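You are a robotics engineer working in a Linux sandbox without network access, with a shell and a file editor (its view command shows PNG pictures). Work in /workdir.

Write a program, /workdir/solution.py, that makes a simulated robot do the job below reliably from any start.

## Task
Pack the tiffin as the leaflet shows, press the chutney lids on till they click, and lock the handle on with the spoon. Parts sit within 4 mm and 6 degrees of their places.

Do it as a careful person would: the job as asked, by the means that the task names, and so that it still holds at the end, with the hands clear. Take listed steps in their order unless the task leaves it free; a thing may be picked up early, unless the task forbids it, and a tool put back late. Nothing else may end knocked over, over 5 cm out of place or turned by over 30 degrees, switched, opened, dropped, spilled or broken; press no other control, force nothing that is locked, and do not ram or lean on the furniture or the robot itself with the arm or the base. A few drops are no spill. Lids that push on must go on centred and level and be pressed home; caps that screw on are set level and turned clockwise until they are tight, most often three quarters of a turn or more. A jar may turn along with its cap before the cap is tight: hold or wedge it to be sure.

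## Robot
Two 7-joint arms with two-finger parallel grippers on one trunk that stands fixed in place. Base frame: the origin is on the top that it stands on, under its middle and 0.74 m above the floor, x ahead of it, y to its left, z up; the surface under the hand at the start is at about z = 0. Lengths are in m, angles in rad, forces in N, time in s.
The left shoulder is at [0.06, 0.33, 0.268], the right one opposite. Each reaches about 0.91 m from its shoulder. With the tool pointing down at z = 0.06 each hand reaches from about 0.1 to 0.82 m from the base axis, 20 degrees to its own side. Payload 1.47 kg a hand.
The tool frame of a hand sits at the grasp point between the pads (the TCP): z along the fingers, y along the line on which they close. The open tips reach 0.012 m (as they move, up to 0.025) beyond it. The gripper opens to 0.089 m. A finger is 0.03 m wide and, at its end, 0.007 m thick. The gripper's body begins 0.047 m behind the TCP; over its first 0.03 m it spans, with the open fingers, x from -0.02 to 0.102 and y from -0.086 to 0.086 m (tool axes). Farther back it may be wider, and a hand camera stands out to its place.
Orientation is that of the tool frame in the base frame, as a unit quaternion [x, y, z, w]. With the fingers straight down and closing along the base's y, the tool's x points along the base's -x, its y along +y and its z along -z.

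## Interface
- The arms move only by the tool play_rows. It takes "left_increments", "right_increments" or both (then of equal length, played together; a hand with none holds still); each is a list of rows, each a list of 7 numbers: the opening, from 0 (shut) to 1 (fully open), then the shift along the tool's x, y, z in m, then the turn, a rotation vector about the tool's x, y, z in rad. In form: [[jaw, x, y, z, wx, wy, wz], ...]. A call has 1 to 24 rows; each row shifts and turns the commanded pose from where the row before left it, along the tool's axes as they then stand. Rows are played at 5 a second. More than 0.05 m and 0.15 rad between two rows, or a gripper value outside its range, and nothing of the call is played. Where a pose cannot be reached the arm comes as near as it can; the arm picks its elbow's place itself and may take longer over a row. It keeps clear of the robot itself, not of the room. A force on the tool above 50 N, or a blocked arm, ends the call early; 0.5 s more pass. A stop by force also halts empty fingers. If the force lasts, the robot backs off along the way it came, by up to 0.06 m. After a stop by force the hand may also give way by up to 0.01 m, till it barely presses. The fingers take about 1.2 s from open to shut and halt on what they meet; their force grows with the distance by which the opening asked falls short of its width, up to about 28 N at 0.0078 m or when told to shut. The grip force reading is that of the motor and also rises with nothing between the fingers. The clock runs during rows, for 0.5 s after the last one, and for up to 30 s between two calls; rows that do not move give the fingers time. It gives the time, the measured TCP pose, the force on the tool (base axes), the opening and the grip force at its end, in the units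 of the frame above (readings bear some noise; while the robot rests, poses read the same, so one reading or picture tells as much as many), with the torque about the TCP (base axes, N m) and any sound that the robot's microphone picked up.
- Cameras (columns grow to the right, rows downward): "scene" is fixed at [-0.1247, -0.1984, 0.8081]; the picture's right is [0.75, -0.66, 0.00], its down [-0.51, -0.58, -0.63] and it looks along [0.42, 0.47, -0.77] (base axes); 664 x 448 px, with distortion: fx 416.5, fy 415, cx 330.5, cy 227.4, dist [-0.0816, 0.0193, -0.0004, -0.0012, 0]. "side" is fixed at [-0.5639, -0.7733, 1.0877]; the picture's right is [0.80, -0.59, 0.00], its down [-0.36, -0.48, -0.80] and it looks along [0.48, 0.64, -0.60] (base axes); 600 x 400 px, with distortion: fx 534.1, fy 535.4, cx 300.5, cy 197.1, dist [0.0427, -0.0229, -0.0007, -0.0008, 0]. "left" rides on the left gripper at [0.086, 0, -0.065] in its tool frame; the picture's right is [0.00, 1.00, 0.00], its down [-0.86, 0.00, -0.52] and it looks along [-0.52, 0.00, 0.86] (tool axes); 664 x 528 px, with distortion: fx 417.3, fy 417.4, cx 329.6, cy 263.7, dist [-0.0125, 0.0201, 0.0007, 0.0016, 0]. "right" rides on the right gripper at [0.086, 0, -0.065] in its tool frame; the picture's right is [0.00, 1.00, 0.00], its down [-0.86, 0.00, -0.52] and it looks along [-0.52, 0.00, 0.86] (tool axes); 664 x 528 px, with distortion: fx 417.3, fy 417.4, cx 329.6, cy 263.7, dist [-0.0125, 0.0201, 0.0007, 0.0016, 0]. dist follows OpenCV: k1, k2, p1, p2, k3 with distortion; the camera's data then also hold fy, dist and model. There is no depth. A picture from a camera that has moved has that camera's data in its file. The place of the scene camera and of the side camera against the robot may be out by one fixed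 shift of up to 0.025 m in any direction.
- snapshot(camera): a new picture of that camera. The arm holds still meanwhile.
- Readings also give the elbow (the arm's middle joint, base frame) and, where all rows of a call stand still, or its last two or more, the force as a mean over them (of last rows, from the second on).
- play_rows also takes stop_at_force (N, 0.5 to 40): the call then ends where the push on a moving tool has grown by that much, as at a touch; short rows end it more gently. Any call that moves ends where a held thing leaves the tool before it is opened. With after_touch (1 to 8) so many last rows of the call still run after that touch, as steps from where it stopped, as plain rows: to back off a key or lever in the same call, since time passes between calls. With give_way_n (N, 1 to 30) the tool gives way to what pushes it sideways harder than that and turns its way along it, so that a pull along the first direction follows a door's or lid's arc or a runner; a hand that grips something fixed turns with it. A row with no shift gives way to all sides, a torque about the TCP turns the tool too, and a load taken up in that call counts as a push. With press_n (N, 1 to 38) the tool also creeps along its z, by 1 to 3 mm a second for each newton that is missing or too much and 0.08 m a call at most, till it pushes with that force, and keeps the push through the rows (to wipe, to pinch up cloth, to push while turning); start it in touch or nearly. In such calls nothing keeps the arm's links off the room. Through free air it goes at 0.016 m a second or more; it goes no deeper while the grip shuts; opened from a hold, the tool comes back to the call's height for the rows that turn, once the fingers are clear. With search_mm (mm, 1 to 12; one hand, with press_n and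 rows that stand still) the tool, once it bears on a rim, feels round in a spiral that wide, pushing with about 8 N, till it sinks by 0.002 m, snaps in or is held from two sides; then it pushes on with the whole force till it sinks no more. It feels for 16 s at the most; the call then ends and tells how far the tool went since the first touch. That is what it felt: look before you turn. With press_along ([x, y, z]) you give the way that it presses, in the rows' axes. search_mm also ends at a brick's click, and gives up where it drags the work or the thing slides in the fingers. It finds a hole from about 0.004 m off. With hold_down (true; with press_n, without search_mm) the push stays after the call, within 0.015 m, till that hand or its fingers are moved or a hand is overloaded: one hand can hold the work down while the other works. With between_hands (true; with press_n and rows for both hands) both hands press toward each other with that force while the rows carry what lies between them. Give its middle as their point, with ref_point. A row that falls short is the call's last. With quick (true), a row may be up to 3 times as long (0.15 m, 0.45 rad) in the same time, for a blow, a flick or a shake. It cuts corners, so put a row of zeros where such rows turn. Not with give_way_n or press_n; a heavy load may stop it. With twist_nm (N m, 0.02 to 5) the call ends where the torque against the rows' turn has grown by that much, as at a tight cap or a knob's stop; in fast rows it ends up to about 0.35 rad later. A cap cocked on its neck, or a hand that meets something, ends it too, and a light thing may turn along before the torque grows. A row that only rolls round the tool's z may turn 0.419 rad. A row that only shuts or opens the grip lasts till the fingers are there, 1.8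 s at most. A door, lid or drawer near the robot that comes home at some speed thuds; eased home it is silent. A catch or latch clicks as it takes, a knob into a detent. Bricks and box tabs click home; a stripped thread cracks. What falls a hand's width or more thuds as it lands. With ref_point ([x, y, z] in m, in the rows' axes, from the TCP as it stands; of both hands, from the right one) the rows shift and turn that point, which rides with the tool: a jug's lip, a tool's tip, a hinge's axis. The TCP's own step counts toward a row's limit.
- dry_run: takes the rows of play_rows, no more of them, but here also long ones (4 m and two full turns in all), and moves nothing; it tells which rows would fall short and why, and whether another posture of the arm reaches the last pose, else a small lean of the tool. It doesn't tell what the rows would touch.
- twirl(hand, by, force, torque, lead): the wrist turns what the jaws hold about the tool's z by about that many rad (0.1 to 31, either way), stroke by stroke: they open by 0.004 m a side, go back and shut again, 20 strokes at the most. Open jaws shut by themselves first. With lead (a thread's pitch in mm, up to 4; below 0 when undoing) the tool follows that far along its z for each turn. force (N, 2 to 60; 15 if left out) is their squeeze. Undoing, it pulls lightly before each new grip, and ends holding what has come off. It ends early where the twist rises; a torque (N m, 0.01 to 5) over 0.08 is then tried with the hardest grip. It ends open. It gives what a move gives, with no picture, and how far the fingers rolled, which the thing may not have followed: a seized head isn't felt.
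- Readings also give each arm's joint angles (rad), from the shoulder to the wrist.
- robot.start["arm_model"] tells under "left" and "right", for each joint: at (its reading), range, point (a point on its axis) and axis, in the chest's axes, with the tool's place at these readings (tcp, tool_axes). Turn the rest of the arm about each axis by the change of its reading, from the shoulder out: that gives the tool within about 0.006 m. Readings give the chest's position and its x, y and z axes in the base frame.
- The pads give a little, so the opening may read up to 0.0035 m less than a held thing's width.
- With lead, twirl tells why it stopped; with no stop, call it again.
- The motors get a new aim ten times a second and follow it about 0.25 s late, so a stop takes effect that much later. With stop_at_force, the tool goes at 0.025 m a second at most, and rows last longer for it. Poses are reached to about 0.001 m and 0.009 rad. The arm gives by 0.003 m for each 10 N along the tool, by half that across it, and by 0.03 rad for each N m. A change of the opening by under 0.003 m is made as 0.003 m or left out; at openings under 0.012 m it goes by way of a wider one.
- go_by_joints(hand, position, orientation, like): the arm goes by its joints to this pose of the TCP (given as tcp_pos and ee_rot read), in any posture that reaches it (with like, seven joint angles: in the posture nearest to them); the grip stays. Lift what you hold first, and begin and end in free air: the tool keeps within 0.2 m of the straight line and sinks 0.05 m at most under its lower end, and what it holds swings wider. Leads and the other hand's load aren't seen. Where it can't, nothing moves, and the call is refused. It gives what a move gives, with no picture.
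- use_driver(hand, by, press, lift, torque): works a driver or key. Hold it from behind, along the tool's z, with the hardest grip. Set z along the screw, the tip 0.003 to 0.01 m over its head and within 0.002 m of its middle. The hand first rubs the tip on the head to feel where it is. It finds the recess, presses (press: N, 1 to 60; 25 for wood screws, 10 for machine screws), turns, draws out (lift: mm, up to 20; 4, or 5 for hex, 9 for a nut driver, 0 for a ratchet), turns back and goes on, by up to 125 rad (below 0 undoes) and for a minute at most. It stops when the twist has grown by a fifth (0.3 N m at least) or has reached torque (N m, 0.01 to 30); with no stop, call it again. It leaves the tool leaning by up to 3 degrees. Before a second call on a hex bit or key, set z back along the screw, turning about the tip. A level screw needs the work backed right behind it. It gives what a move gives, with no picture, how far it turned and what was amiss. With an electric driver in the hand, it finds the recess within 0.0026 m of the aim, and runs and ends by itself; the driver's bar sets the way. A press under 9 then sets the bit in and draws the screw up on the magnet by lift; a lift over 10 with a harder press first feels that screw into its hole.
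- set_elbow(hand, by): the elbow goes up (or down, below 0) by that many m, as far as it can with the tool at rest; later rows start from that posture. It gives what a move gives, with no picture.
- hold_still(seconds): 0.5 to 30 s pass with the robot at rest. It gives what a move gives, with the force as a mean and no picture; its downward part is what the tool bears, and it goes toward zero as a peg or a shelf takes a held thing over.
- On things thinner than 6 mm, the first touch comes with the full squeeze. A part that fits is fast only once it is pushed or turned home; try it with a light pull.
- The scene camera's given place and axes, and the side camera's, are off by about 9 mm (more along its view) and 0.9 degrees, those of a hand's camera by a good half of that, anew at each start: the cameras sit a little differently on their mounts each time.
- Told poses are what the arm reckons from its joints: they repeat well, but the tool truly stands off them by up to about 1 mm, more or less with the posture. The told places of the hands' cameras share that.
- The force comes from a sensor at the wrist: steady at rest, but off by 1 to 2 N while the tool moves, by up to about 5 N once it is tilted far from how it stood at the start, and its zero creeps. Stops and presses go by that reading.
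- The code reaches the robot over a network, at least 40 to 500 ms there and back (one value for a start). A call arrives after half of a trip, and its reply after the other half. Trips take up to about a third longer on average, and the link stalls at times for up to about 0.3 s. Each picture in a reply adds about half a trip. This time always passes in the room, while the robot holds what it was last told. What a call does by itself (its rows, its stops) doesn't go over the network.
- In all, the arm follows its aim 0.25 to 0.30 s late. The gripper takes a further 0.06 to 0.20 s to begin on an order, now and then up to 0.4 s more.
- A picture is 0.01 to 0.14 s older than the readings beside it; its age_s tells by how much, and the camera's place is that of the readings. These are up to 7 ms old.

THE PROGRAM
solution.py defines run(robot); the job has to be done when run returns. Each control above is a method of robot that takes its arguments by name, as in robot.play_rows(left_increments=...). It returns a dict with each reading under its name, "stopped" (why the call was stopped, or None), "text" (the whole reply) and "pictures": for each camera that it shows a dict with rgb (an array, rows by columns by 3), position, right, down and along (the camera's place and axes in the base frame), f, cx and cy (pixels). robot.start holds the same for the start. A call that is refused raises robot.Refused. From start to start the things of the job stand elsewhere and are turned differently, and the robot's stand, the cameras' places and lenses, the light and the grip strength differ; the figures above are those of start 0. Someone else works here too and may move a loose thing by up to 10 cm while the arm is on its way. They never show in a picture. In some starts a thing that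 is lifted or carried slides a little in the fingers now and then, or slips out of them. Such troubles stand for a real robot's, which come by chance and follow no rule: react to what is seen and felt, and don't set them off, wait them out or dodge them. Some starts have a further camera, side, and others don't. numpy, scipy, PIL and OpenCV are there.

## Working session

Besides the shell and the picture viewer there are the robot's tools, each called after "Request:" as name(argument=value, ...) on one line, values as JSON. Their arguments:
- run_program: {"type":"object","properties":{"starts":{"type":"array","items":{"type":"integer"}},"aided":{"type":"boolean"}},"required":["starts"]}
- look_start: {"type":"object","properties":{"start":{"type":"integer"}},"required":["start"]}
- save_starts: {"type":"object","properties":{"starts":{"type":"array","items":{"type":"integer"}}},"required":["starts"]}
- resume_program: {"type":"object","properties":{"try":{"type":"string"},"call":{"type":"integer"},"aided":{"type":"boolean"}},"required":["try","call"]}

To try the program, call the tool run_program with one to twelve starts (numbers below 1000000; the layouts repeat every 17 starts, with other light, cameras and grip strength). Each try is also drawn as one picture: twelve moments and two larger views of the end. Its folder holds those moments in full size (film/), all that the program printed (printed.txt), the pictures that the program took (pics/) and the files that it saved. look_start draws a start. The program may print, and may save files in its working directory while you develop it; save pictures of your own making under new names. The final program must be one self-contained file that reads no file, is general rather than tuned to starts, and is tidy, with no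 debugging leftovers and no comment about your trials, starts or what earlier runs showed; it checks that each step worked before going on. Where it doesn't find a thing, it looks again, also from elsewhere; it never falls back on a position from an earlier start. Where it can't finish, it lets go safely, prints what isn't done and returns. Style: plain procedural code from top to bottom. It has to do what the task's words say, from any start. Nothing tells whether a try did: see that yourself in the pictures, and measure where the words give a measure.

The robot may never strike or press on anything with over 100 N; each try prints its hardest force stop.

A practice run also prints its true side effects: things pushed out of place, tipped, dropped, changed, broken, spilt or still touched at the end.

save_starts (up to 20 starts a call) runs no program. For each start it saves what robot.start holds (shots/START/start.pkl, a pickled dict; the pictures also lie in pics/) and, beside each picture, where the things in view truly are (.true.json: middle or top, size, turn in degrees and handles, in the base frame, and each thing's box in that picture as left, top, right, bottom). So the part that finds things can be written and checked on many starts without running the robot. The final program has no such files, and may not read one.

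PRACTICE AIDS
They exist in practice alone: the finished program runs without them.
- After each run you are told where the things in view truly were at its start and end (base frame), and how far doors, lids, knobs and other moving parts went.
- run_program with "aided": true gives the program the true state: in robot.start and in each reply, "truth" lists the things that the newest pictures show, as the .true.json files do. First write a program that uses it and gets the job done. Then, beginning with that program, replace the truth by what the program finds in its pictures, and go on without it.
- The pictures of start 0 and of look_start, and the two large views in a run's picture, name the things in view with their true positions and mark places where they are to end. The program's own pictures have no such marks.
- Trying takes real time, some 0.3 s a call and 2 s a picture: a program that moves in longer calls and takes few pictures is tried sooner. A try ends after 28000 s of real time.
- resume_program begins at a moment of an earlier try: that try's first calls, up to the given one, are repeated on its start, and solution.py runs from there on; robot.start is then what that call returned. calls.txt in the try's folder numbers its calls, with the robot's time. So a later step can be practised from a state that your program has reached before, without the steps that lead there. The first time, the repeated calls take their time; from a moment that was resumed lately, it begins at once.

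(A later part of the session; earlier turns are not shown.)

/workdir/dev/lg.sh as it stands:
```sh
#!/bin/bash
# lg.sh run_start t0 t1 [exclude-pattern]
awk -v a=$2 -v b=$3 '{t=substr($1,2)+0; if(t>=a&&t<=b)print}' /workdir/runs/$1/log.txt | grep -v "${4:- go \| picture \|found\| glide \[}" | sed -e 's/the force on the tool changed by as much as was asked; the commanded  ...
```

```bash
cd /workdir && dev/lg.sh $(ls -t runs | head -1) 0 9999 " go \|picture\|route\| glide \[\|track carrier" | cut -c1-170
```

```text
[347.1] track lower tin 0.95 moved [ 0.8 -0.8 -0. -0. 0. 0. ] true [-0.4 1. 0.8] y-0.2 t0/0 inspect
[347.1] plan first roll 4.2 right [ 0.7788 -0.4466 -0. 2.4921 -0. 1.096 -2.4151] [ 1.1178 0.1243 -0. 1.9132 0. 1.104 1.1494] False
[367.5] track first roll 0.86 moved [ 0.1 0.4 0. 0. -0. -2. ] true [-0.8 0. 0.6] y0.1 t0/0 pick first roll
[373.1] pick miss [-0.2 -0.2 0.4]
[376.7] grip 0.0252 0.0252 2.0 [ 0. -0.2 0.7]
[397.2] hold first roll 0.67 0.68 off grip [-0.5 0. 0.5 0. -0.3 1. ] slid [ 0.1 0.1 -0.1 -0.1 -3.3 0.7] true [ 1. -0.1 0.6] y-0.4 t0/0 0.0252
[397.2] track lower tin 0.95 moved [-0.1 0.1 0. -0. 0. -5.2] true [-0.4 0.8 0.8] y0.1 t0/0 hold first roll
[407.2] hold first roll 0.6 0.75 off grip [-0.5 0. 0.5 0. -0.3 1. ] slid [ 0.6 0.3 0. -0.1 1.9 0.6] true [-0.2 -0.7 0.7] y0.1 t0/0 0.0252
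[407.2] track lower tin 0.86 moved [ 0.1 0.1 0. 0. -0. -0.1] true [-0.4 0.8 0.8] y0.1 t0/0 hold first roll
[416.2] said play_rows stopped in row 8 (right hand): FORCE
[416.2] glide stop [0.2 0.7 1.7] [ 0. -0.8 1.1]
[416.2] lowered first roll [0. 0.] 3.2 at [0.4 0.5] lead [ 0.2 -0.2 1.5] [ 0. -0.8 1.1] [0.06, 0.04, 0.01]
[421.6] said play_rows stopped in row 8 (right hand): FORCE
[421.6] glide stop [0.4 0.4 2.4] [ 0. -0.2 1.1]
[421.6] lowered first roll [0.8 0. ] 3.2 at [0.5 0.2] lead [ 0.1 -0.3 0.8] [ 0. -0.2 1.1] [0.0, 0.03, 0.02]
[427.1] said play_rows stopped in row 8 (right hand): FORCE
[427.1] glide stop [0.3 0.2 2.5] [ 0.1 -0.7 0.7]
[427.1] lowered first roll [-0.6 0.5] 3.0 at [0.4 0.2] lead [0.1 0. 0.5] [ 0.1 -0.7 0.7] [0.03, 0.06, 0.0]
[432.6] said play_rows stopped in row 8 (right hand): FORCE
[432.6] glide stop [-0.1 0.8 2.6] [ 0. -1.1 0.8]
[432.6] lowered first roll [ 0.2 -0.8] 2.9 at [0.1 0.8] lead [0.2 0.1 0.3] [ 0. -1.1 0.8] [0.09, 0.05, 0.01]
[437.9] said play_rows stopped in row 8 (right hand): FORCE
[437.9] glide stop [0.2 0.3 3.2] [ 0.1 -0.4 0.9]
[437.9] lowered first roll [0.2 0.8] 3.1 at [0.3 0.3] lead [ 0. 0. -0.1] [ 0.1 -0.4 0.9] [0.04, 0.04, -0.01]
[443.4] said play_rows stopped in row 8 (right hand): FORCE
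[443.4] glide stop [0.1 0.6 3.2] [-0.2 -0.9 1. ]
[443.4] lowered first roll [-0.6 -0.5] 3.3 at [-0. 0.4] lead [-0.1 -0.3 0.1] [-0.2 -0.9 1. ] [0.03, 0.02, 0.0]
[448.7] said play_rows stopped in row 8 (right hand): FORCE
[448.7] glide stop [0.1 0.8 2.9] [ 0.2 -0.4 0.9]
[448.7] lowered first roll [1.5 0. ] 3.1 at [0. 0.5] lead [-0.1 -0.3 0.2] [ 0.2 -0.4 0.9] [0.01, 0.06, 0.01]
[454.1] said play_rows stopped in row 8 (right hand): FORCE
[454.1] glide stop [-0.3 0.8 3.5] [-0.2 -0.9 1.5]
[454.1] lowered first roll [0.3 1.5] 3.3 at [-0.3 0.3] lead [ 0. -0.5 -0.2] [-0.2 -0.9 1.5] [0.04, 0.01, -0.01]
[459.3] said play_rows stopped in row 8 (right hand): FORCE
[459.3] glide stop [-0.1 0.3 3.2] [-0.2 -0.8 0.9]
[459.3] lowered first roll [-1.4 0.5] 3.2 at [ 0.1 -0. ] lead [ 0.2 -0.3 -0. ] [-0.2 -0.8 0.9] [0.05, 0.02, 0.0]
[464.6] said play_rows stopped in row 8 (right hand): FORCE
[464.6] glide stop [0.3 0.5 2.9] [ 0.3 -0.1 1.1]
[464.6] lowered first roll [-0.8 -1.3] 3.0 at [-0. 0.3] lead [-0.3 -0.2 0.1] [ 0.3 -0.1 1.1] [0.04, 0.05, 0.0]
[469.9] said play_rows stopped in row 8 (right hand): FORCE
[469.9] glide stop [-0.5 0.1 3.1] [-0.3 -0.5 1. ]
[469.9] lowered first roll [ 1.1 -1. ] 3.1 at [-0.5 0. ] lead [ 0. -0. 0.] [-0.3 -0.5 1. ] [0.01, -0.01, 0.01]
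[475.1] said play_rows stopped in row 7 (right hand): FORCE
[475.1] glide stop [-0.3 -0.2 3.4] [-0.1 -0.1 0.7]
[475.1] lowered first roll [1.1 1. ] 3.1 at [ 0.3 -0.2] lead [ 0.5 0. -0.3] [-0.1 -0.1 0.7] [0.01, -0.01, 0.0]
[480.3] said play_rows stopped in row 7 (right hand): FORCE
[480.3] glide stop [-0.2 -0.2 3.4] [ 0.4 -0.4 0.7]
[480.3] lowered first roll [-0.7 1.3] 3.2 at [ 0.1 -0.1] lead [ 0.2 0.1 -0.2] [ 0.4 -0.4 0.7] [0.03, 0.09, 0.0]
[485.6] said play_rows stopped in row 8 (right hand): FORCE
[485.6] glide stop [-0. 0.2 3.1] [ 0.2 -0.4 0.8]
[485.6] lowered first roll [-1.4 -0.5] 3.2 at [0. 0.3] lead [0.1 0.1 0.1] [ 0.2 -0.4 0.8] [0.01, 0.06, 0.01]
[491.0] said play_rows stopped in row 8 (right hand): FORCE
[491.0] glide stop [-0.5 0.2 3.4] [ 0.5 -0.3 0.7]
[491.0] lowered first roll [ 0.3 -1.5] 3.4 at [-0.9 0.5] lead [-0.4 0.3 -0. ] [ 0.5 -0.3 0.7] [0.04, 0.1, 0.01]
[496.1] said play_rows stopped in row 7 (right hand): FORCE
[496.1] glide stop [-0.5 0.3 2.9] [ 0.5 -0.4 0.9]
[496.1] lowered first roll [2.2 0. ] 3.3 at [-0.7 0.4] lead [-0.2 0.1 0.4] [ 0.5 -0.4 0.9] [0.03, 0.1, -0.01]
[501.3] said play_rows stopped in row 7 (right hand): FORCE
[501.3] glide stop [-0.3 -0. 3. ] [ 0.2 -0.7 0.6]
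[501.3] lowered first roll [0.4 2.2] 3.1 at [ 0. -0.2] lead [ 0.4 -0.1 0.1] [ 0.2 -0.7 0.6] [0.09, 0.06, -0.01]
[506.6] said play_rows stopped in row 8 (right hand): FORCE
[506.6] glide stop [-0.6 -0.3 3.2] [0.3 0.1 1. ]
[506.6] lowered first roll [-2.1 0.8] 3.3 at [-0.1 -0.5] lead [ 0.5 -0.2 0.1] [0.3 0.1 1. ] [0.04, 0.07, -0.01]
[511.9] said play_rows stopped in row 8 (right hand): FORCE
[511.9] glide stop [-0.5 0.9 3.2] [ 0.2 -0.3 1. ]
[511.9] lowered first roll [-1.1 -1.9] 3.3 at [0.1 0.7] lead [ 0.6 -0.2 0.1] [ 0.2 -0.3 1. ] [0.07, 0.07, -0.01]
[517.1] said play_rows stopped in row 7 (right hand): FORCE
[517.1] glide stop [-0.8 0.3 3.3] [ 0.6 -0.4 0.4]
[517.1] lowered first roll [ 1.7 -1.4] 3.3 at [-0.1 0.3] lead [0.7 0. 0. ] [ 0.6 -0.4 0.4] [0.05, 0.1, 0.0]
[522.3] said play_rows stopped in row 7 (right hand): FORCE
[522.3] glide stop [-0.3 0.3 3.5] [ 0.4 -0.5 0.7]
[522.3] lowered first roll [1.7 1.4] 3.4 at [0.4 0.4] lead [ 0.7 0. -0.2] [ 0.4 -0.5 0.7] [0.04, 0.1, -0.01]
[527.6] said play_rows stopped in row 7 (right hand): FORCE
[527.6] glide stop [-0.2 0.2 3. ] [ 0.6 -0.4 0.8]
[527.6] lowered first roll [-1.1 1.9] 3.2 at [0.4 0.3] lead [0.6 0.1 0.2] [ 0.6 -0.4 0.8] [0.02, 0.11, 0.0]
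[533.0] said play_rows stopped in row 8 (right hand): FORCE
[533.0] glide stop [-0.7 -0.2 3. ] [ 0.9 -0.8 0.9]
[533.0] lowered first roll [-2.1 -0.8] 3.3 at [-0.1 -0.1] lead [0.6 0.1 0.3] [ 0.9 -0.8 0.9] [0.08, 0.17, 0.0]
[536.3] said play_rows stopped in row 1 (right hand): FORCE
[536.3] glide stop [-1.2 0.1 -0.4] [ 0.4 -0.3 0.5]
[536.3] lowered first roll [ 0.4 -2.2] 9.9 at [-0.7 0.2] lead [0.6 0.1 0.3] [ 0.4 -0.3 0.5] [0.09, 0.05, -0.01]
[548.4] hold first roll 0.66 0.72 off grip [-0.5 0. 0.5 0. -0.3 1. ] slid [ 0.4 0.1 -0. -0. 1.2 2.2] true [ 0.2 -0.5 0.9] y0.1 t0/0 0.0252
[548.4] track lower tin 0.96 moved [ 0.4 -0.9 0. -0. 0. -11.3] true [-0.8 0.7 0.8] y0.8 t0/0 hold first roll
[558.4] hold first roll 0.51 0.77 off grip [-0.5 0. 0.5 0. -0.3 1. ] slid [ 0.7 0.3 0.2 -0.1 5.2 0.8] true [ 0.6 -0.4 0.6] y-0.4 t0/0 0.0252
[558.4] track lower tin 0.83 moved [-0.1 -0. 0. 0. -0. 2.1] true [-0.7 0.7 0.8] y0.6 t0/0 hold first roll
[566.9] said play_rows stopped in row 6 (right hand): FORCE
[566.9] glide stop [-0.2 -0.5 2.6] [ 0.2 -0.4 0.2]
[566.9] lowered first roll [0. 0.] 3.3 at [ 0.4 -0.4] lead [0.6 0.1 0.7] [ 0.2 -0.4 0.2] [0.1, 0.04, 0.01]
[572.3] said play_rows stopped in row 8 (right hand): FORCE
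[572.3] glide stop [-0.8 -0. 3.1] [ 0.2 -0.5 0.9]
[572.3] lowered first roll [0.8 0. ] 3.2 at [-0.3 -0. ] lead [0.4 0. 0.1] [ 0.2 -0.5 0.9] [0.03, 0.05, 0.01]
[577.7] said play_rows stopped in row 8 (right hand): FORCE
[577.7] glide stop [0.1 0.1 2.9] [ 0.2 -0.8 0.7]
[577.7] lowered first roll [-0.6 0.5] 3.1 at [0.4 0.2] lead [0.3 0.1 0.2] [ 0.2 -0.8 0.7] [0.05, 0.08, 0.0]
[582.9] said play_rows stopped in row 7 (right hand): FORCE
[582.9] glide stop [ 0.1 -0.1 3.3] [ 0.2 -0.2 0. ]
[582.9] lowered first roll [ 0.2 -0.8] 3.5 at [0.3 0. ] lead [0.2 0.1 0.2] [ 0.2 -0.2 0. ] [0.07, 0.05, -0.01]
[588.1] said play_rows stopped in row 8 (right hand): FORCE
[588.1] glide stop [ 0.5 -0.4 3.2] [ 0.5 -0.6 0.5]
[588.1] lowered first roll [0.2 0.8] 3.3 at [ 0.5 -0.1] lead [0. 0.3 0. ] [ 0.5 -0.6 0.5] [0.07, 0.1, -0.01]
[593.3] said play_rows stopped in row 7 (right hand): FORCE
[593.3] glide stop [ 0.6 -0.1 3.2] [ 0.1 -0.4 0.5]
[593.3] lowered first roll [-0.6 -0.5] 3.2 at [0.5 0.2] lead [-0.1 0.4 -0. ] [ 0.1 -0.4 0.5] [0.04, 0.05, -0.01]
[598.6] said play_rows stopped in row 8 (right hand): FORCE
[598.6] glide stop [-0. -0.5 3.1] [ 0.5 -0.1 0.6]
[598.6] lowered first roll [1.5 0. ] 3.1 at [-0.4 -0. ] lead [-0.4 0.4 -0. ] [ 0.5 -0.1 0.6] [0.03, 0.07, 0.0]
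[604.0] said play_rows stopped in row 8 (right hand): FORCE
[604.0] glide stop [0.2 0.1 3.1] [ 0.1 -0.4 0.6]
[604.0] lowered first roll [0.3 1.5] 3.2 at [-0.1 0.3] lead [-0.3 0.2 0.1] [ 0.1 -0.4 0.6] [0.04, 0.03, 0.01]
[609.3] said play_rows stopped in row 8 (right hand): FORCE
[609.3] glide stop [ 0. -0.2 3.1] [ 0.4 -0.4 0.6]
[609.3] lowered first roll [-1.4 0.5] 3.2 at [-0.3 -0. ] lead [-0.4 0.2 0.1] [ 0.4 -0.4 0.6] [0.05, 0.06, 0.01]
[614.7] said play_rows stopped in row 8 (right hand): FORCE
[614.7] glide stop [0.5 0.5 3. ] [ 0.2 -0.3 1.1]
[614.7] lowered first roll [-0.8 -1.3] 3.2 at [-0.2 0.7] lead [-0.7 0.2 0.2] [ 0.2 -0.3 1.1] [0.05, 0.05, 0.01]
[620.1] said play_rows stopped in row 8 (right hand): FORCE
[620.1] glide stop [ 0.1 -0.3 2.6] [ 0.7 -0.3 1. ]
[620.1] lowered first roll [ 1.1 -1. ] 3.0 at [-0.6 0. ] lead [-0.7 0.3 0.4] [ 0.7 -0.3 1. ] [0.03, 0.12, 0.0]
[625.4] said play_rows stopped in row 8 (right hand): FORCE
[625.4] glide stop [ 0.4 -0.6 2.9] [ 0.4 -0.2 1.1]
[625.4] lowered first roll [1.1 1. ] 3.2 at [-0.2 -0.1] lead [-0.6 0.5 0.3] [ 0.4 -0.2 1.1] [0.0, 0.08, 0.0]
[630.7] said play_rows stopped in row 8 (right hand): FORCE
[630.7] glide stop [ 0. -0.3 3. ] [ 0.1 -0.5 0.9]
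[630.7] lowered first roll [-0.7 1.3] 3.2 at [-0.2 0.1] lead [-0.2 0.4 0.2] [ 0.1 -0.5 0.9] [0.05, 0.05, 0.01]
[635.9] said play_rows stopped in row 8 (right hand): FORCE
[635.9] glide stop [ 0. -0.3 3.1] [0.5 0.2 0.6]
[635.9] lowered first roll [-1.4 -0.5] 3.0 at [-0.3 -0. ] lead [-0.4 0.3 -0.1] [0.5 0.2 0.6] [0.0, 0.07, 0.01]
[641.0] said play_rows stopped in row 7 (right hand): FORCE
[641.0] glide stop [ 0.4 -0.3 3.7] [ 0.4 0.3 -0.1]
[641.0] lowered first roll [ 0.3 -1.5] 3.8 at [-0.3 0.1] lead [-0.7 0.4 0.1] [ 0.4 0.3 -0.1] [0.05, 0.04, 0.01]
[646.2] said play_rows stopped in row 8 (right hand): FORCE
[646.2] glide stop [-0.2 -0.3 3.2] [ 0.6 -0.5 0.8]
[646.2] lowered first roll [2.2 0. ] 3.1 at [-0.4 0.3] lead [-0.3 0.6 -0.1] [ 0.6 -0.5 0.8] [0.04, 0.11, 0.0]
[651.5] said play_rows stopped in row 8 (right hand): FORCE
[651.5] glide stop [ 0.2 -0.6 3.2] [ 0.4 -0.3 0.7]
[651.5] lowered first roll [0.4 2.2] 3.3 at [-0.3 -0.1] lead [-0.6 0.5 0.1] [ 0.4 -0.3 0.7] [0.01, 0.07, 0.01]
[656.7] said play_rows stopped in row 7 (right hand): FORCE
[656.7] glide stop [ 0.5 -1.3 3.4] [ 0.1 -0.7 0.7]
[656.7] lowered first roll [-2.1 0.8] 3.4 at [ 0.3 -0.7] lead [-0.1 0.6 0. ] [ 0.1 -0.7 0.7] [0.06, 0.05, 0.0]
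[660.8] said play_rows stopped in row 2 (right hand): FORCE
[660.8] glide stop [ 0.5 -0.9 10.2] [ 0.3 -0.3 0.8]
[660.8] lowered first roll [-1.1 -1.9] 10.1 at [ 0.3 -0.2] lead [-0.3 0.6 -0.1] [ 0.3 -0.3 0.8] [0.06, 0.08, -0.01]
[668.4] said play_rows stopped in row 8 (right hand): FORCE
[668.4] glide stop [ 1.2 -0.1 3.2] [ 0.3 -0.1 0.8]
[668.4] lowered first roll [ 1.7 -1.4] 3.2 at [0.6 0.5] lead [-0.6 0.6 0. ] [ 0.3 -0.1 0.8] [0.01, 0.05, 0.01]
[673.7] said play_rows stopped in row 8 (right hand): FORCE
[673.7] glide stop [ 0.5 -0.2 3.2] [ 0.3 -0.3 0.5]
[673.7] lowered first roll [1.7 1.4] 3.3 at [0.1 0.5] lead [-0.4 0.6 0.1] [ 0.3 -0.3 0.5] [0.03, 0.07, 0.01]
[678.9] said play_rows stopped in row 7 (right hand): FORCE
[678.9] glide stop [ 0.6 -0.1 3.2] [ 0.3 -0.2 0.9]
[678.9] lowered first roll [-1.1 1.9] 3.3 at [0.2 0.5] lead [-0.5 0.5 0. ] [ 0.3 -0.2 0.9] [-0.02, 0.07, 0.0]
[684.2] said play_rows stopped in row 8 (right hand): FORCE
[684.2] glide stop [0.7 0.4 3. ] [ 0.5 -0.5 1. ]
[684.2] lowered first roll [-2.1 -0.8] 3.2 at [0.2 0.7] lead [-0.4 0.3 0.2] [ 0.5 -0.5 1. ] [0.05, 0.1, 0.01]
[687.5] said play_rows stopped in row 1 (right hand): FORCE
[687.5] glide stop [ 0.5 -0.1 -0. ] [ 1.1 -0.1 1. ]
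[687.5] lowered first roll [ 0.4 -2.2] 10.2 at [0.1 0.2] lead [-0.4 0.3 0.2] [ 1.1 -0.1 1. ] [0.01, 0.08, 0.0]
[698.6] ! FAILED first roll [ 24.5 -152.3 -5.2] y0.6 t0/0
[745.7] track first roll 0.0 moved [-6.5 2.6 0. -0. 0. -3.4] true [ 31.5 -154.7 -5.2] y0.8 t0/0 inspect
[745.7] track first roll 0.0 moved [-5.9 -2. -0. -0. 0. -5.1] true [ 31.1 -112.1 -5.2] y0.9 t0/0 inspect
[745.7] track lower tin 0.95 moved [-0.1 0.8 0.2 -0. 0. 3.5] true [-0.8 0.8 0.6] y-0.2 t0/0 inspect
[761.8] ! search first roll 0 0.85 [ 0.2998 -0.0333 0.0033] [ 0.8 -0.3 0.7] y-0.0 t0/0
[761.8] ! search first roll 0 0.84 [ 0.2998 -0.0332 0.0019] [ 0.8 -0.2 2.1] y0.0 t0/0
[761.8] ! search first roll 0 0.83 [ 0.3001 -0.0935 0.0035] [-0.1 0.5 0.5] y-0.4 t0/0
[761.8] ! first roll r seen [ 29.2 -212.8] true [ 24.7 -153.2 -6. ] y0.0 t0/0
[761.8] plan first roll 4.2 right [ 0.7779 -0.4459 -0. 2.4916 -0. 1.0959 0.7195] [ 1.1156 0.1227 -0. 1.9153 0. 1.1036 1.1642] False
[784.5] track first roll 0.84 moved [ 0. -0.1 -0. -0. -0. -1.1] true [ 0.1 -0.4 0.5] y-0.3 t0/0 pick first roll
[790.2] pick miss [ 0.2 -0.6 -0.4]
[793.7] grip 0.0244 0.0248 3.5 [ 0.5 -0.3 1. ]
[810.8] hold first roll 0.7 0.75 off grip [-0.2 -0. 0.2 -0. -3.6 0.7] slid [-0.4 -0.1 0.1 0.1 -8.5 0.7] true [ 0.9 -0.3 0.9] y-0.3 t0/0 0.0248
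[810.8] track lower tin 0.96 moved [-0.2 -0.3 0. -0. 0. -4.3] true [-0.7 1.1 0.6] y0.0 t0/0 hold first roll
[820.8] hold first roll 0.73 0.76 off grip [-0.2 -0. 0.2 -0. -3.6 0.7] slid [-0.1 0.2 0.2 -0.1 -1.8 0.7] true [1.4 0.2 0.1] y0.2 t0/0 0.0248
[820.8] track lower tin 0.85 moved [ 0.3 0.2 0. 0. -0. 0.9] true [-0.9 0.9 0.6] y-0.0 t0/0 hold first roll
[829.7] said play_rows stopped in row 8 (right hand): FORCE
[829.7] glide stop [-0.1 0.5 2.5] [ 0.5 -0.4 0.9]
[829.7] lowered first roll [0. 0.] 3.1 at [-0. 0.4] lead [ 0.1 -0.1 0.6] [ 0.5 -0.4 0.9] [-0.01, 0.12, 0.0]
[835.0] said play_rows stopped in row 8 (right hand): FORCE
[835.0] glide stop [-0.1 -0.1 2.8] [ 0.5 -0.2 0.9]
[835.0] lowered first roll [0.8 0. ] 2.9 at [-0. 0.] lead [0.1 0.1 0.1] [ 0.5 -0.2 0.9] [0.02, 0.1, 0.01]
[840.2] said play_rows stopped in row 8 (right hand): FORCE
[840.2] glide stop [-0. -0.2 3.3] [1.2 0. 0.3]
[840.2] lowered first roll [-0.6 0.5] 3.1 at [0.1 0.1] lead [ 0.2 0.3 -0.2] [1.2 0. 0.3] [0.01, 0.19, 0.0]
[845.5] said play_rows stopped in row 8 (right hand): FORCE
[845.5] glide stop [-0.5 0.6 3.1] [ 0.5 -0.6 0.8]
[845.5] lowered first roll [ 0.2 -0.8] 2.9 at [-0.1 0.7] lead [ 0.4 0.1 -0.2] [ 0.5 -0.6 0.8] [0.02, 0.13, 0.0]
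[850.7] said play_rows stopped in row 7 (right hand): FORCE
[850.7] glide stop [-0.6 0.4 3.3] [0.8 0.3 0.7]
[850.7] lowered first roll [0.2 0.8] 3.1 at [-0.1 0.4] lead [ 0.5 -0.1 -0.2] [0.8 0.3 0.7] [-0.01, 0.13, 0.02]
[856.0] said play_rows stopped in row 8 (right hand): FORCE
[856.0] glide stop [-0.6 -0. 3.3] [ 0.6 -0.3 1. ]
[856.0] lowered first roll [-0.6 -0.5] 3.2 at [-0.1 0.2] lead [ 0.5 0.2 -0.1] [ 0.6 -0.3 1. ] [0.01, 0.13, 0.0]
[861.2] said play_rows stopped in row 8 (right hand): FORCE
[861.2] glide stop [-0.4 0.1 3.1] [ 0.8 -0.1 0.7]
[861.2] lowered first roll [1.5 0. ] 3.1 at [0.1 0.3] lead [0.4 0.2 0.1] [ 0.8 -0.1 0.7] [0.03, 0.13, 0.02]
< truncated lines 195-943 >
... moved [-0.2 0.4 0. -0. -0. 7.6] true [-1. -0.1 0.7] y0.2 t0/0 hold second roll
[2779.5] said play_rows stopped in row 8 (right hand): FORCE
[2779.5] glide stop [-0.4 0.1 1.8] [0.2 0.2 1.2]
[2779.5] lowered second roll [0. 0.] 3.0 at [0. 0.3] lead [0.4 0.2 1.1] [0.2 0.2 1.2] [-0.05, 0.07, 0.04]
[2785.0] said play_rows stopped in row 9 (right hand): FORCE
[2785.0] glide stop [ 0.1 -0.2 2.8] [0.3 0.1 1.2]
[2785.0] lowered second roll [0.8 0. ] 3.1 at [ 0.2 -0.3] lead [ 0.1 -0.1 0.3] [0.3 0.1 1.2] [-0.05, 0.07, 0.04]
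[2790.3] said play_rows stopped in row 7 (right hand): FORCE
[2790.3] glide stop [-0.2 -0.2 3.1] [0.3 0.6 1.1]
[2790.3] lowered second roll [-0.6 0.5] 3.2 at [ 0.1 -0.5] lead [ 0.3 -0.2 0.1] [0.3 0.6 1.1] [-0.06, 0.03, 0.03]
[2795.6] said play_rows stopped in row 8 (right hand): FORCE
[2795.6] glide stop [-0.7 0.1 2.8] [0.6 0.7 0.8]
[2795.6] lowered second roll [ 0.2 -0.8] 3.1 at [-0.1 0.2] lead [0.5 0. 0.3] [0.6 0.7 0.8] [-0.04, 0.06, 0.03]
[2800.8] said play_rows stopped in row 7 (right hand): FORCE
[2800.8] glide stop [0.1 0.4 3.2] [0.3 0.7 0.1]
[2800.8] lowered second roll [0.2 0.8] 3.2 at [0.4 0.1] lead [ 0.2 -0.2 -0. ] [0.3 0.7 0.1] [-0.09, 0.03, 0.03]
[2806.1] said play_rows stopped in row 7 (right hand): FORCE
[2806.1] glide stop [-0.5 0.2 3.4] [0.5 0.6 0.6]
[2806.1] lowered second roll [-0.6 -0.5] 3.1 at [-0.1 0.1] lead [ 0.3 -0.2 -0.3] [0.5 0.6 0.6] [-0.05, 0.06, 0.04]
[2811.3] said play_rows stopped in row 8 (right hand): FORCE
[2811.3] glide stop [-0. 0.6 3.5] [0.5 0.2 1. ]
[2811.3] lowered second roll [1.5 0. ] 3.2 at [0. 0.3] lead [ 0.1 -0.3 -0.3] [0.5 0.2 1. ] [-0.05, 0.09, 0.04]
[2816.6] said play_rows stopped in row 8 (right hand): FORCE
[2816.6] glide stop [-0.2 0.4 3. ] [0.4 0.6 1.2]
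[2816.6] lowered second roll [0.3 1.5] 3.1 at [-0.1 -0.2] lead [ 0. -0.5 0.1] [0.4 0.6 1.2] [-0.07, 0.08, 0.04]
[2822.1] said play_rows stopped in row 8 (right hand): FORCE
[2822.1] glide stop [0.5 0.7 3.2] [0.4 0.8 0.9]
[2822.1] lowered second roll [-1.4 0.5] 3.3 at [0.7 0.6] lead [ 0.2 -0.1 0.1] [0.4 0.8 0.9] [-0.06, 0.06, 0.04]
[2827.2] said play_rows stopped in row 7 (right hand): FORCE
[2827.2] glide stop [-0.4 0.7 3.3] [0.2 0.4 1.2]
[2827.2] lowered second roll [-0.8 -1.3] 3.3 at [-0. 0.5] lead [ 0.3 -0.2 0. ] [0.2 0.4 1.2] [-0.05, 0.03, 0.06]
[2832.4] said play_rows stopped in row 7 (right hand): FORCE
[2832.4] glide stop [-0.1 1.1 3. ] [0.5 1. 0.6]
[2832.4] lowered second roll [ 1.1 -1. ] 3.2 at [0.3 0.7] lead [ 0.4 -0.5 0.2] [0.5 1. 0.6] [-0.08, 0.03, 0.04]
[2837.8] said play_rows stopped in row 8 (right hand): FORCE
[2837.8] glide stop [0.3 1. 3.1] [0.4 0.1 0.9]
[2837.8] lowered second roll [1.1 1. ] 3.3 at [0.5 0.4] lead [ 0.1 -0.6 0.2] [0.4 0.1 0.9] [-0.05, 0.09, 0.05]
[2843.2] said play_rows stopped in row 8 (right hand): FORCE
[2843.2] glide stop [0.1 0.9 2.8] [0.8 0.9 0.8]
[2843.2] lowered second roll [-0.7 1.3] 3.2 at [-0.1 0.1] lead [-0.2 -0.8 0.4] [0.8 0.9 0.8] [-0.06, 0.07, 0.04]
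[2848.5] said play_rows stopped in row 8 (right hand): FORCE
[2848.5] glide stop [0.1 1. 2.7] [0.2 0.4 1.1]
[2848.5] lowered second roll [-1.4 -0.5] 3.1 at [0. 0.2] lead [-0.1 -0.7 0.4] [0.2 0.4 1.1] [-0.08, 0.04, 0.05]
[2853.7] said play_rows stopped in row 7 (right hand): FORCE
[2853.7] glide stop [0.1 1.2 3.3] [0.8 0.9 0.9]
[2853.7] lowered second roll [ 0.3 -1.5] 3.2 at [0.1 0.6] lead [-0.1 -0.6 -0.1] [0.8 0.9 0.9] [-0.06, 0.09, 0.04]
[2858.9] said play_rows stopped in row 7 (right hand): FORCE
[2858.9] glide stop [0.1 1.3 3.5] [0.8 0.6 1. ]
[2858.9] lowered second roll [2.2 0. ] 3.3 at [0. 0.5] lead [-0.1 -0.8 -0.2] [0.8 0.6 1. ] [-0.06, 0.09, 0.04]
[2862.3] said play_rows stopped in row 1 (right hand): FORCE
[2862.3] glide stop [-0.2 1.3 -0. ] [0. 0.5 0.9]
[2862.3] lowered second roll [0.4 2.2] 9.8 at [-0.3 0.5] lead [-0.1 -0.8 -0.2] [0. 0.5 0.9] [-0.07, 0.06, 0.05]
[2869.7] said play_rows stopped in row 7 (right hand): FORCE
[2869.7] glide stop [0.5 0.7 3.2] [0.2 0.3 1.2]
[2869.7] lowered second roll [-2.1 0.8] 3.0 at [0.3 0.2] lead [-0.3 -0.5 -0.2] [0.2 0.3 1.2] [-0.08, 0.04, 0.05]
[2875.0] said play_rows stopped in row 8 (right hand): FORCE
[2875.0] glide stop [0. 0.6 3.1] [0.3 0.7 1.2]
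[2875.0] lowered second roll [-1.1 -1.9] 3.0 at [-0.1 0.1] lead [-0.1 -0.5 -0.1] [0.3 0.7 1.2] [-0.09, 0.03, 0.04]
[2880.2] said play_rows stopped in row 7 (right hand): FORCE
[2880.2] glide stop [0.1 1.2 3.8] [0.4 0.5 1.1]
[2880.2] lowered second roll [ 1.7 -1.4] 3.4 at [-0.2 0.3] lead [-0.3 -0.8 -0.4] [0.4 0.5 1.1] [-0.06, 0.05, 0.04]
[2885.4] said play_rows stopped in row 7 (right hand): FORCE
[2885.4] glide stop [0.1 1.2 3.4] [0.5 0.6 0.8]
[2885.4] lowered second roll [1.7 1.4] 3.1 at [0.1 0.4] lead [-0. -0.8 -0.3] [0.5 0.6 0.8] [-0.05, 0.06, 0.05]
[2890.6] said play_rows stopped in row 7 (right hand): FORCE
[2890.6] glide stop [-0. 0.9 3.5] [0.7 0.6 0.7]
[2890.6] lowered second roll [-1.1 1.9] 3.2 at [0. 0.1] lead [ 0. -0.8 -0.3] [0.7 0.6 0.7] [-0.12, 0.1, 0.04]
[2896.0] said play_rows stopped in row 8 (right hand): FORCE
[2896.0] glide stop [-0. 1.5 3.7] [0.4 0.2 0.8]
[2896.0] lowered second roll [-2.1 -0.8] 3.4 at [0.1 0.5] lead [ 0.1 -1. -0.3] [0.4 0.2 0.8] [-0.01, 0.06, 0.04]
[2901.3] said play_rows stopped in row 7 (right hand): FORCE
[2901.3] glide stop [0.8 1.1 3.4] [0.6 0.1 1.3]
[2901.3] lowered second roll [ 0.4 -2.2] 3.0 at [ 0.6 -0. ] lead [-0.2 -1.2 -0.4] [0.6 0.1 1.3] [-0.07, 0.13, 0.04]
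[2912.4] REBASE [ 0.3 1.7 -1.8]
[2914.8] hold second roll 0.65 0.75 off grip [ 0. -0. 0.1 -0. -13.8 -0.9] slid [ 0.1 0.3 -0. -0.1 2.8 -0.7] true [ 0.8 -0.4 1.4] y0.6 t1/0 0.0252
[2914.8] track lower tin 0.96 moved [ 0.2 -0. 0. -0. 0. 5.5] true [-0.3 1. 0.7] y0.9 t0/0 hold second roll
[2924.8] hold second roll 0.77 0.77 off grip [ 0. -0. 0.1 -0. -13.8 -0.9] slid [ 0. 0.1 0.1 -0. 6.5 0.2] true [ 0. -0.8 0.5] y-0.0 t1/0 0.0252
[2924.8] track lower tin 0.89 moved [-0.1 0.2 0. -0. -0. 10.1] true [-0.1 0.8 0.7] y0.3 t0/0 hold second roll
[2933.5] said play_rows stopped in row 8 (right hand): FORCE
[2933.5] glide stop [-0.1 -0.5 2.1] [0.3 0.3 1.4]
[2933.5] lowered second roll [0. 0.] 3.0 at [0.1 0.3] lead [0.2 0.8 0.8] [0.3 0.3 1.4] [-0.11, 0.06, 0.05]
[2938.9] said play_rows stopped in row 8 (right hand): FORCE
[2938.9] glide stop [ 0.2 -1.2 2.7] [0.9 1.2 0.8]
[2938.9] lowered second roll [0.8 0. ] 3.2 at [ 0.4 -0.1] lead [0.2 1.1 0.5] [0.9 1.2 0.8] [-0.12, 0.08, 0.04]
[2944.2] said play_rows stopped in row 8 (right hand): FORCE
[2944.2] glide stop [-0. -0.4 2.7] [0.3 0.4 1.2]
[2944.2] lowered second roll [-0.6 0.5] 3.0 at [0. 0.1] lead [0.1 0.5 0.3] [0.3 0.4 1.2] [-0.1, 0.08, 0.04]
[2949.5] said play_rows stopped in row 8 (right hand): FORCE
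[2949.5] glide stop [ 0.1 -1.5 3.2] [0.2 0.7 1. ]
[2949.5] lowered second roll [ 0.2 -0.8] 3.2 at [-0.1 -0.7] lead [-0.2 0.8 -0. ] [0.2 0.7 1. ] [-0.13, 0.05, 0.05]
[2954.7] said play_rows stopped in row 8 (right hand): FORCE
[2954.7] glide stop [ 0.4 -1.5 3.1] [0.6 1.3 0.6]
[2954.7] lowered second roll [0.2 0.8] 3.3 at [ 0.1 -0.6] lead [-0.3 1. 0.2] [0.6 1.3 0.6] [-0.13, 0.05, 0.03]
[2956.5] REBASE [ 0.3 -1.9 -0.4]
[2961.1] said play_rows stopped in row 8 (right hand): FORCE
[2961.1] glide stop [-0.6 0.8 3.3] [0.4 0.9 1.1]
[2961.1] lowered second roll [-0.6 -0.5] 3.0 at [-0.7 0.7] lead [-0.1 -0.2 -0.3] [0.4 0.9 1.1] [-0.16, 0.07, 0.04]
[2966.3] said play_rows stopped in row 7 (right hand): FORCE
[2966.3] glide stop [-0.9 -0.1 3.2] [0.4 1.2 0.9]
[2966.3] lowered second roll [1.5 0. ] 3.0 at [-0.6 -0.8] lead [ 0.3 -0.6 -0.2] [0.4 1.2 0.9] [-0.13, 0.05, 0.04]
[2971.6] said play_rows stopped in row 8 (right hand): FORCE
[2971.6] glide stop [-0.7 0.6 3.1] [0.3 0.5 0. ]
[2971.6] lowered second roll [0.3 1.5] 3.2 at [-0.2 0. ] lead [ 0.5 -0.5 0.1] [0.3 0.5 0. ] [-0.09, 0.02, 0.04]
[2976.9] said play_rows stopped in row 8 (right hand): FORCE
[2976.9] glide stop [-1. 0. 3.1] [0.4 0.7 0.8]
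[2976.9] lowered second roll [-1.4 0.5] 3.0 at [-0.2 -0.2] lead [ 0.8 -0.2 -0.1] [0.4 0.7 0.8] [-0.1, 0.06, 0.04]
[2982.1] said play_rows stopped in row 8 (right hand): FORCE
[2982.1] glide stop [-0.2 -0.5 3.3] [0.3 0.7 0.9]
[2982.1] lowered second roll [-0.8 -1.3] 3.0 at [ 0.4 -0.4] lead [ 0.6 0.1 -0.3] [0.3 0.7 0.9] [-0.13, 0.04, 0.05]
[2987.3] said play_rows stopped in row 7 (right hand): FORCE
[2987.3] glide stop [-0.9 0.4 3.7] [0.6 0.9 1. ]
[2987.3] lowered second roll [ 1.1 -1. ] 3.0 at [-0.3 0.2] lead [ 0.6 -0.2 -0.7] [0.6 0.9 1. ] [-0.15, 0.1, 0.04]
[2992.6] said play_rows stopped in row 8 (right hand): FORCE
[2992.6] glide stop [-0.6 -0.2 3.8] [0.5 0.9 0.8]
[2992.6] lowered second roll [1.1 1. ] 3.3 at [ 0. -0.2] lead [ 0.7 0. -0.5] [0.5 0.9 0.8] [-0.15, 0.09, 0.04]
[2997.7] said play_rows stopped in row 7 (right hand): FORCE
[2997.7] glide stop [-1.5 0.3 3.2] [0.4 0.5 0.7]
[2997.7] lowered second roll [-0.7 1.3] 3.1 at [-0.6 0.2] lead [ 0.9 -0.1 -0.1] [0.4 0.5 0.7] [-0.11, 0.07, 0.04]
[3003.0] said play_rows stopped in row 8 (right hand): FORCE
[3003.0] glide stop [-1.3 -0.2 3.1] [0.9 1.2 0.5]
[3003.0] lowered second roll [-1.4 -0.5] 3.3 at [-0.4 -0.4] lead [ 0.9 -0.1 0.2] [0.9 1.2 0.5] [-0.11, 0.09, 0.04]
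[3008.3] said play_rows stopped in row 7 (right hand): FORCE
[3008.3] glide stop [-1. -0.4 3.3] [0.5 1.2 1.3]
[3008.3] lowered second roll [ 0.3 -1.5] 3.2 at [-0.2 -0.3] lead [ 0.9 0. -0.1] [0.5 1.2 1.3] [-0.17, 0.06, 0.03]
[3013.5] said play_rows stopped in row 8 (right hand): FORCE
[3013.5] glide stop [-0.7 -0.3 3.4] [0.4 0.7 1.2]
[3013.5] lowered second roll [2.2 0. ] 3.2 at [ 0.2 -0.2] lead [ 0.9 0.1 -0.2] [0.4 0.7 1.2] [-0.14, 0.07, 0.05]
[3018.0] said play_rows stopped in row 3 (right hand): FORCE
[3018.0] glide stop [-1.1 -0.1 8.2] [0.4 1.1 0.4]
[3018.0] lowered second roll [0.4 2.2] 8.6 at [-0.1 0. ] lead [1. 0.2 0.4] [0.4 1.1 0.4] [-0.19, 0.03, 0.05]
[3025.4] said play_rows stopped in row 8 (right hand): FORCE
[3025.4] glide stop [-0.6 -0.2 3.6] [0.5 0.8 1.2]
[3025.4] lowered second roll [-2.1 0.8] 3.1 at [ 0.1 -0.1] lead [ 0.6 0.1 -0.5] [0.5 0.8 1.2] [-0.15, 0.08, 0.06]
[3030.4] said play_rows stopped in row 6 (right hand): FORCE
[3030.4] glide stop [-1.6 0.2 3. ] [0.6 1.4 0.9]
[3030.4] lowered second roll [-1.1 -1.9] 2.9 at [-0.6 0.2] lead [ 1. 0. -0.1] [0.6 1.4 0.9] [-0.14, 0.04, 0.04]
[3035.5] said play_rows stopped in row 7 (right hand): FORCE
[3035.5] glide stop [-0.3 0.1 3.6] [0.1 1. 1.5]
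[3035.5] lowered second roll [ 1.7 -1.4] 3.4 at [0.5 0.1] lead [ 0.8 0.1 -0.2] [0.1 1. 1.5] [-0.15, 0.0, 0.04]
[3040.7] said play_rows stopped in row 7 (right hand): FORCE
[3040.7] glide stop [-1. -0.5 2.7] [0.3 1.3 0.4]
[3040.7] lowered second roll [1.7 1.4] 3.3 at [-0.1 -0.2] lead [0.9 0.3 0.6] [0.3 1.3 0.4] [-0.19, 0.04, 0.06]
[3045.9] said play_rows stopped in row 7 (right hand): FORCE
[3045.9] glide stop [-0.8 -0.3 3.8] [0.3 0.7 0.6]
[3045.9] lowered second roll [-1.1 1.9] 3.9 at [0.1 0.1] lead [0.9 0.4 0.1] [0.3 0.7 0.6] [-0.17, 0.06, 0.04]
[3051.1] said play_rows stopped in row 7 (right hand): FORCE
[3051.1] glide stop [-1. -0.3 3.5] [0.8 1.2 1. ]
[3051.1] lowered second roll [-2.1 -0.8] 3.3 at [-0.2 -0. ] lead [ 0.8 0.3 -0.2] [0.8 1.2 1. ] [-0.11, 0.08, 0.04]
[3056.3] said play_rows stopped in row 7 (right hand): FORCE
[3056.3] glide stop [-0.6 -0.8 3.2] [0.5 1. 1. ]
[3056.3] lowered second roll [ 0.4 -2.2] 3.2 at [ 0. -0.4] lead [0.6 0.4 0. ] [0.5 1. 1. ] [-0.11, 0.05, 0.04]
[3067.7] ! FAILED second roll [ 0.2 35.8 0.7] y0.3 t0/0
[3109.6] track second roll 0.0 moved [ 6.4 1.2 0. 0. 0. -5.1] true [-6.4 34.6 0.7] y0.6 t0/0 inspect
[3109.6] track lower tin 0.94 moved [-0.3 0.5 0.4 -0. 0. -2.2] true [-0.4 0.8 0.3] y0.4 t0/0 inspect
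[3109.6] track first roll 0.76 moved [ 0. 0.4 -0. -0. 0. 8.5] true [-1.4 1.7 0.3] y-0.1 t0/0 inspect
[3127.0] ! search second roll 0 0.85 [ 0.3004 -0.0337 0.0034] [ 0.4 -0.7 0.6] y0.1 t0/0
[3127.0] ! second roll r seen [ 24.7 -108.1] true [ 1.2 35.1 0. ] y1.0 t0/0
[3127.0] plan second roll 4.1 right [ 0.8724 -0.2688 -0. 2.3424 -0. 1.068 0.9261] [ 1.0537 -0.0157 0. 2.0815 -0. 1.0758 1.095 ] False
[3144.2] track second roll 0.84 moved [ 0.1 0.1 0. -0. -0. 0.3] true [ 0.3 -0.8 0.6] y0.1 t0/0 pick second roll
[3149.9] pick miss [0.2 0.2 0.3]
[3153.4] grip 0.0236 0.0248 3.1 [0.3 0.9 0.9]
[3169.2] hold second roll 0.65 0.74 off grip [ 0.4 -0.1 -0.2 -0. -16.2 1. ] slid [ 0.2 0.3 -0.3 -0.1 4.7 0.6] true [0.5 0.2 1.2] y0.4 t0/0 0.0248
[3169.2] track lower tin 0.96 moved [-0. 0.1 0. -0. 0. -0.8] true [-0.4 0.7 0.3] y0.4 t0/0 hold second roll
[3179.3] hold second roll 0.78 0.77 off grip [ 0.4 -0.1 -0.2 -0. -16.2 1. ] slid [ 0.1 -0.1 -0.1 0. 2. 1.9] true [ 0.6 -0.8 0.7] y0.4 t0/0 0.0248
[3179.3] track lower tin 0.89 moved [-0. 0.5 0. 0. -0. 0.6] true [-0.4 0.2 0.3] y0.4 t0/0 hold second roll
[3188.1] said play_rows stopped in row 8 (right hand): FORCE
[3188.1] glide stop [-0.1 0.7 1.9] [0.2 0.9 0.6]
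[3188.1] lowered second roll [0. 0.] 2.7 at [-0.5 0.3] lead [-0.4 -0.4 0.8] [0.2 0.9 0.6] [-0.13, 0.02, 0.04]
[3209.8] track lower tin 0.97 moved [ 0.1 0.2 -0.1 -0. 0. -8.4] true [-0.7 0.3 0.5] y-0.2 t0/0 inspect
[3209.8] track first roll 0.77 moved [ 0. 0.2 -0. 0. 0. -8.5] true [-0.8 1. 0.5] y-0.2 t0/0 inspect
[3209.8] track second roll 0.63 moved [-0.2 -2. -0. -0. 0. 1.7] true [-1.3 0.4 0.5] y0.7 t0/0 inspect
[3209.8] ! second roll r seen [ 0.2 -4.8] true [ 0.2 -4. 0. ] y1.0 t0/0
[3209.8] plan second roll 0.7 right [ 1.034 -0.1283 0. 2.2089 -0. 1.061 1.0824] None False
[3232.6] said play_rows stopped in row 10 (right hand): FORCE
[3232.6] glide stop [-0. -0.6 2.3] [0.1 0.8 0.8]
[3252.7] track lower tin 0.97 moved [ 0. 0.1 -0.1 -0. 0. -4. ] true [-0.8 0.1 0.5] y-0.2 t0/0 inspect
[3252.7] track first roll 0.77 moved [ 0. -0.3 -0. -0. -0. 0.2] true [-1. 1.1 0.5] y-0.2 t0/0 inspect
[3252.7] track second roll 0.63 moved [-0. 0.2 -0. -0. 0. -2.6] true [-1.4 0. 0.5] y0.9 t0/0 inspect
[3252.7] ! second roll r seen [ 0.2 -4.6] true [ 0.2 -4. 0. ] y1.0 t0/0
[3252.7] plan second roll 0.7 right [ 1.034 -0.1274 0. 2.208 -0. 1.061 1.0829] None False
[3274.5] said play_rows stopped in row 11 (right hand): FORCE
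[3274.5] glide stop [ 0.2 -0.4 0.9] [0.2 0.8 1. ]
[3294.9] track lower tin 0.97 moved [ 0. 0.1 0. -0. 0. 1.1] true [-0.8 1. 0.4] y-0.2 t0/0 inspect
[3294.9] track first roll 0.78 moved [-0. 0.2 -0. -0. 0. 5.2] true [-0.9 0.8 0.4] y-0.5 t0/0 inspect
[3294.9] track second roll 0.63 moved [-0. 1.4 -0. -0. 0. 1.4] true [-0.4 0.6 0.4] y0.7 t0/0 inspect
[3294.9] ! second roll r seen [ 0.2 -3.2] true [ 1.1 -2. 0. ] y1.0 t0/0
[3294.9] plan second roll 0.7 right [ 1.0343 -0.1272 0. 2.2078 -0. 1.061 1.0825] None False
[3315.7] push 7.7 [0.4 0.8 0.8]
[3318.6] push -0.4 [0.6 0.6 1. ]
[3340.2] track lower tin 0.97 moved [ 0. -0. -0.1 -0. 0. 0.3] true [-0.9 1. 0.5] y-0.2 t0/0 inspect
[3340.2] track first roll 0.76 moved [-0. 0.2 -0. -0. 0. -1.3] true [-1. 0.7 0.5] y-0.4 t0/0 inspect
[3340.2] track second roll 0.71 moved [-0. 8.9 0. 0. -0. 3.3] true [-0.8 -0.2 0.5] y-0.4 t0/0 inspect
[3340.2] ! second roll r seen [0.2 5.7] true [0.7 6. 0. ] y-0.0 t0/0
```

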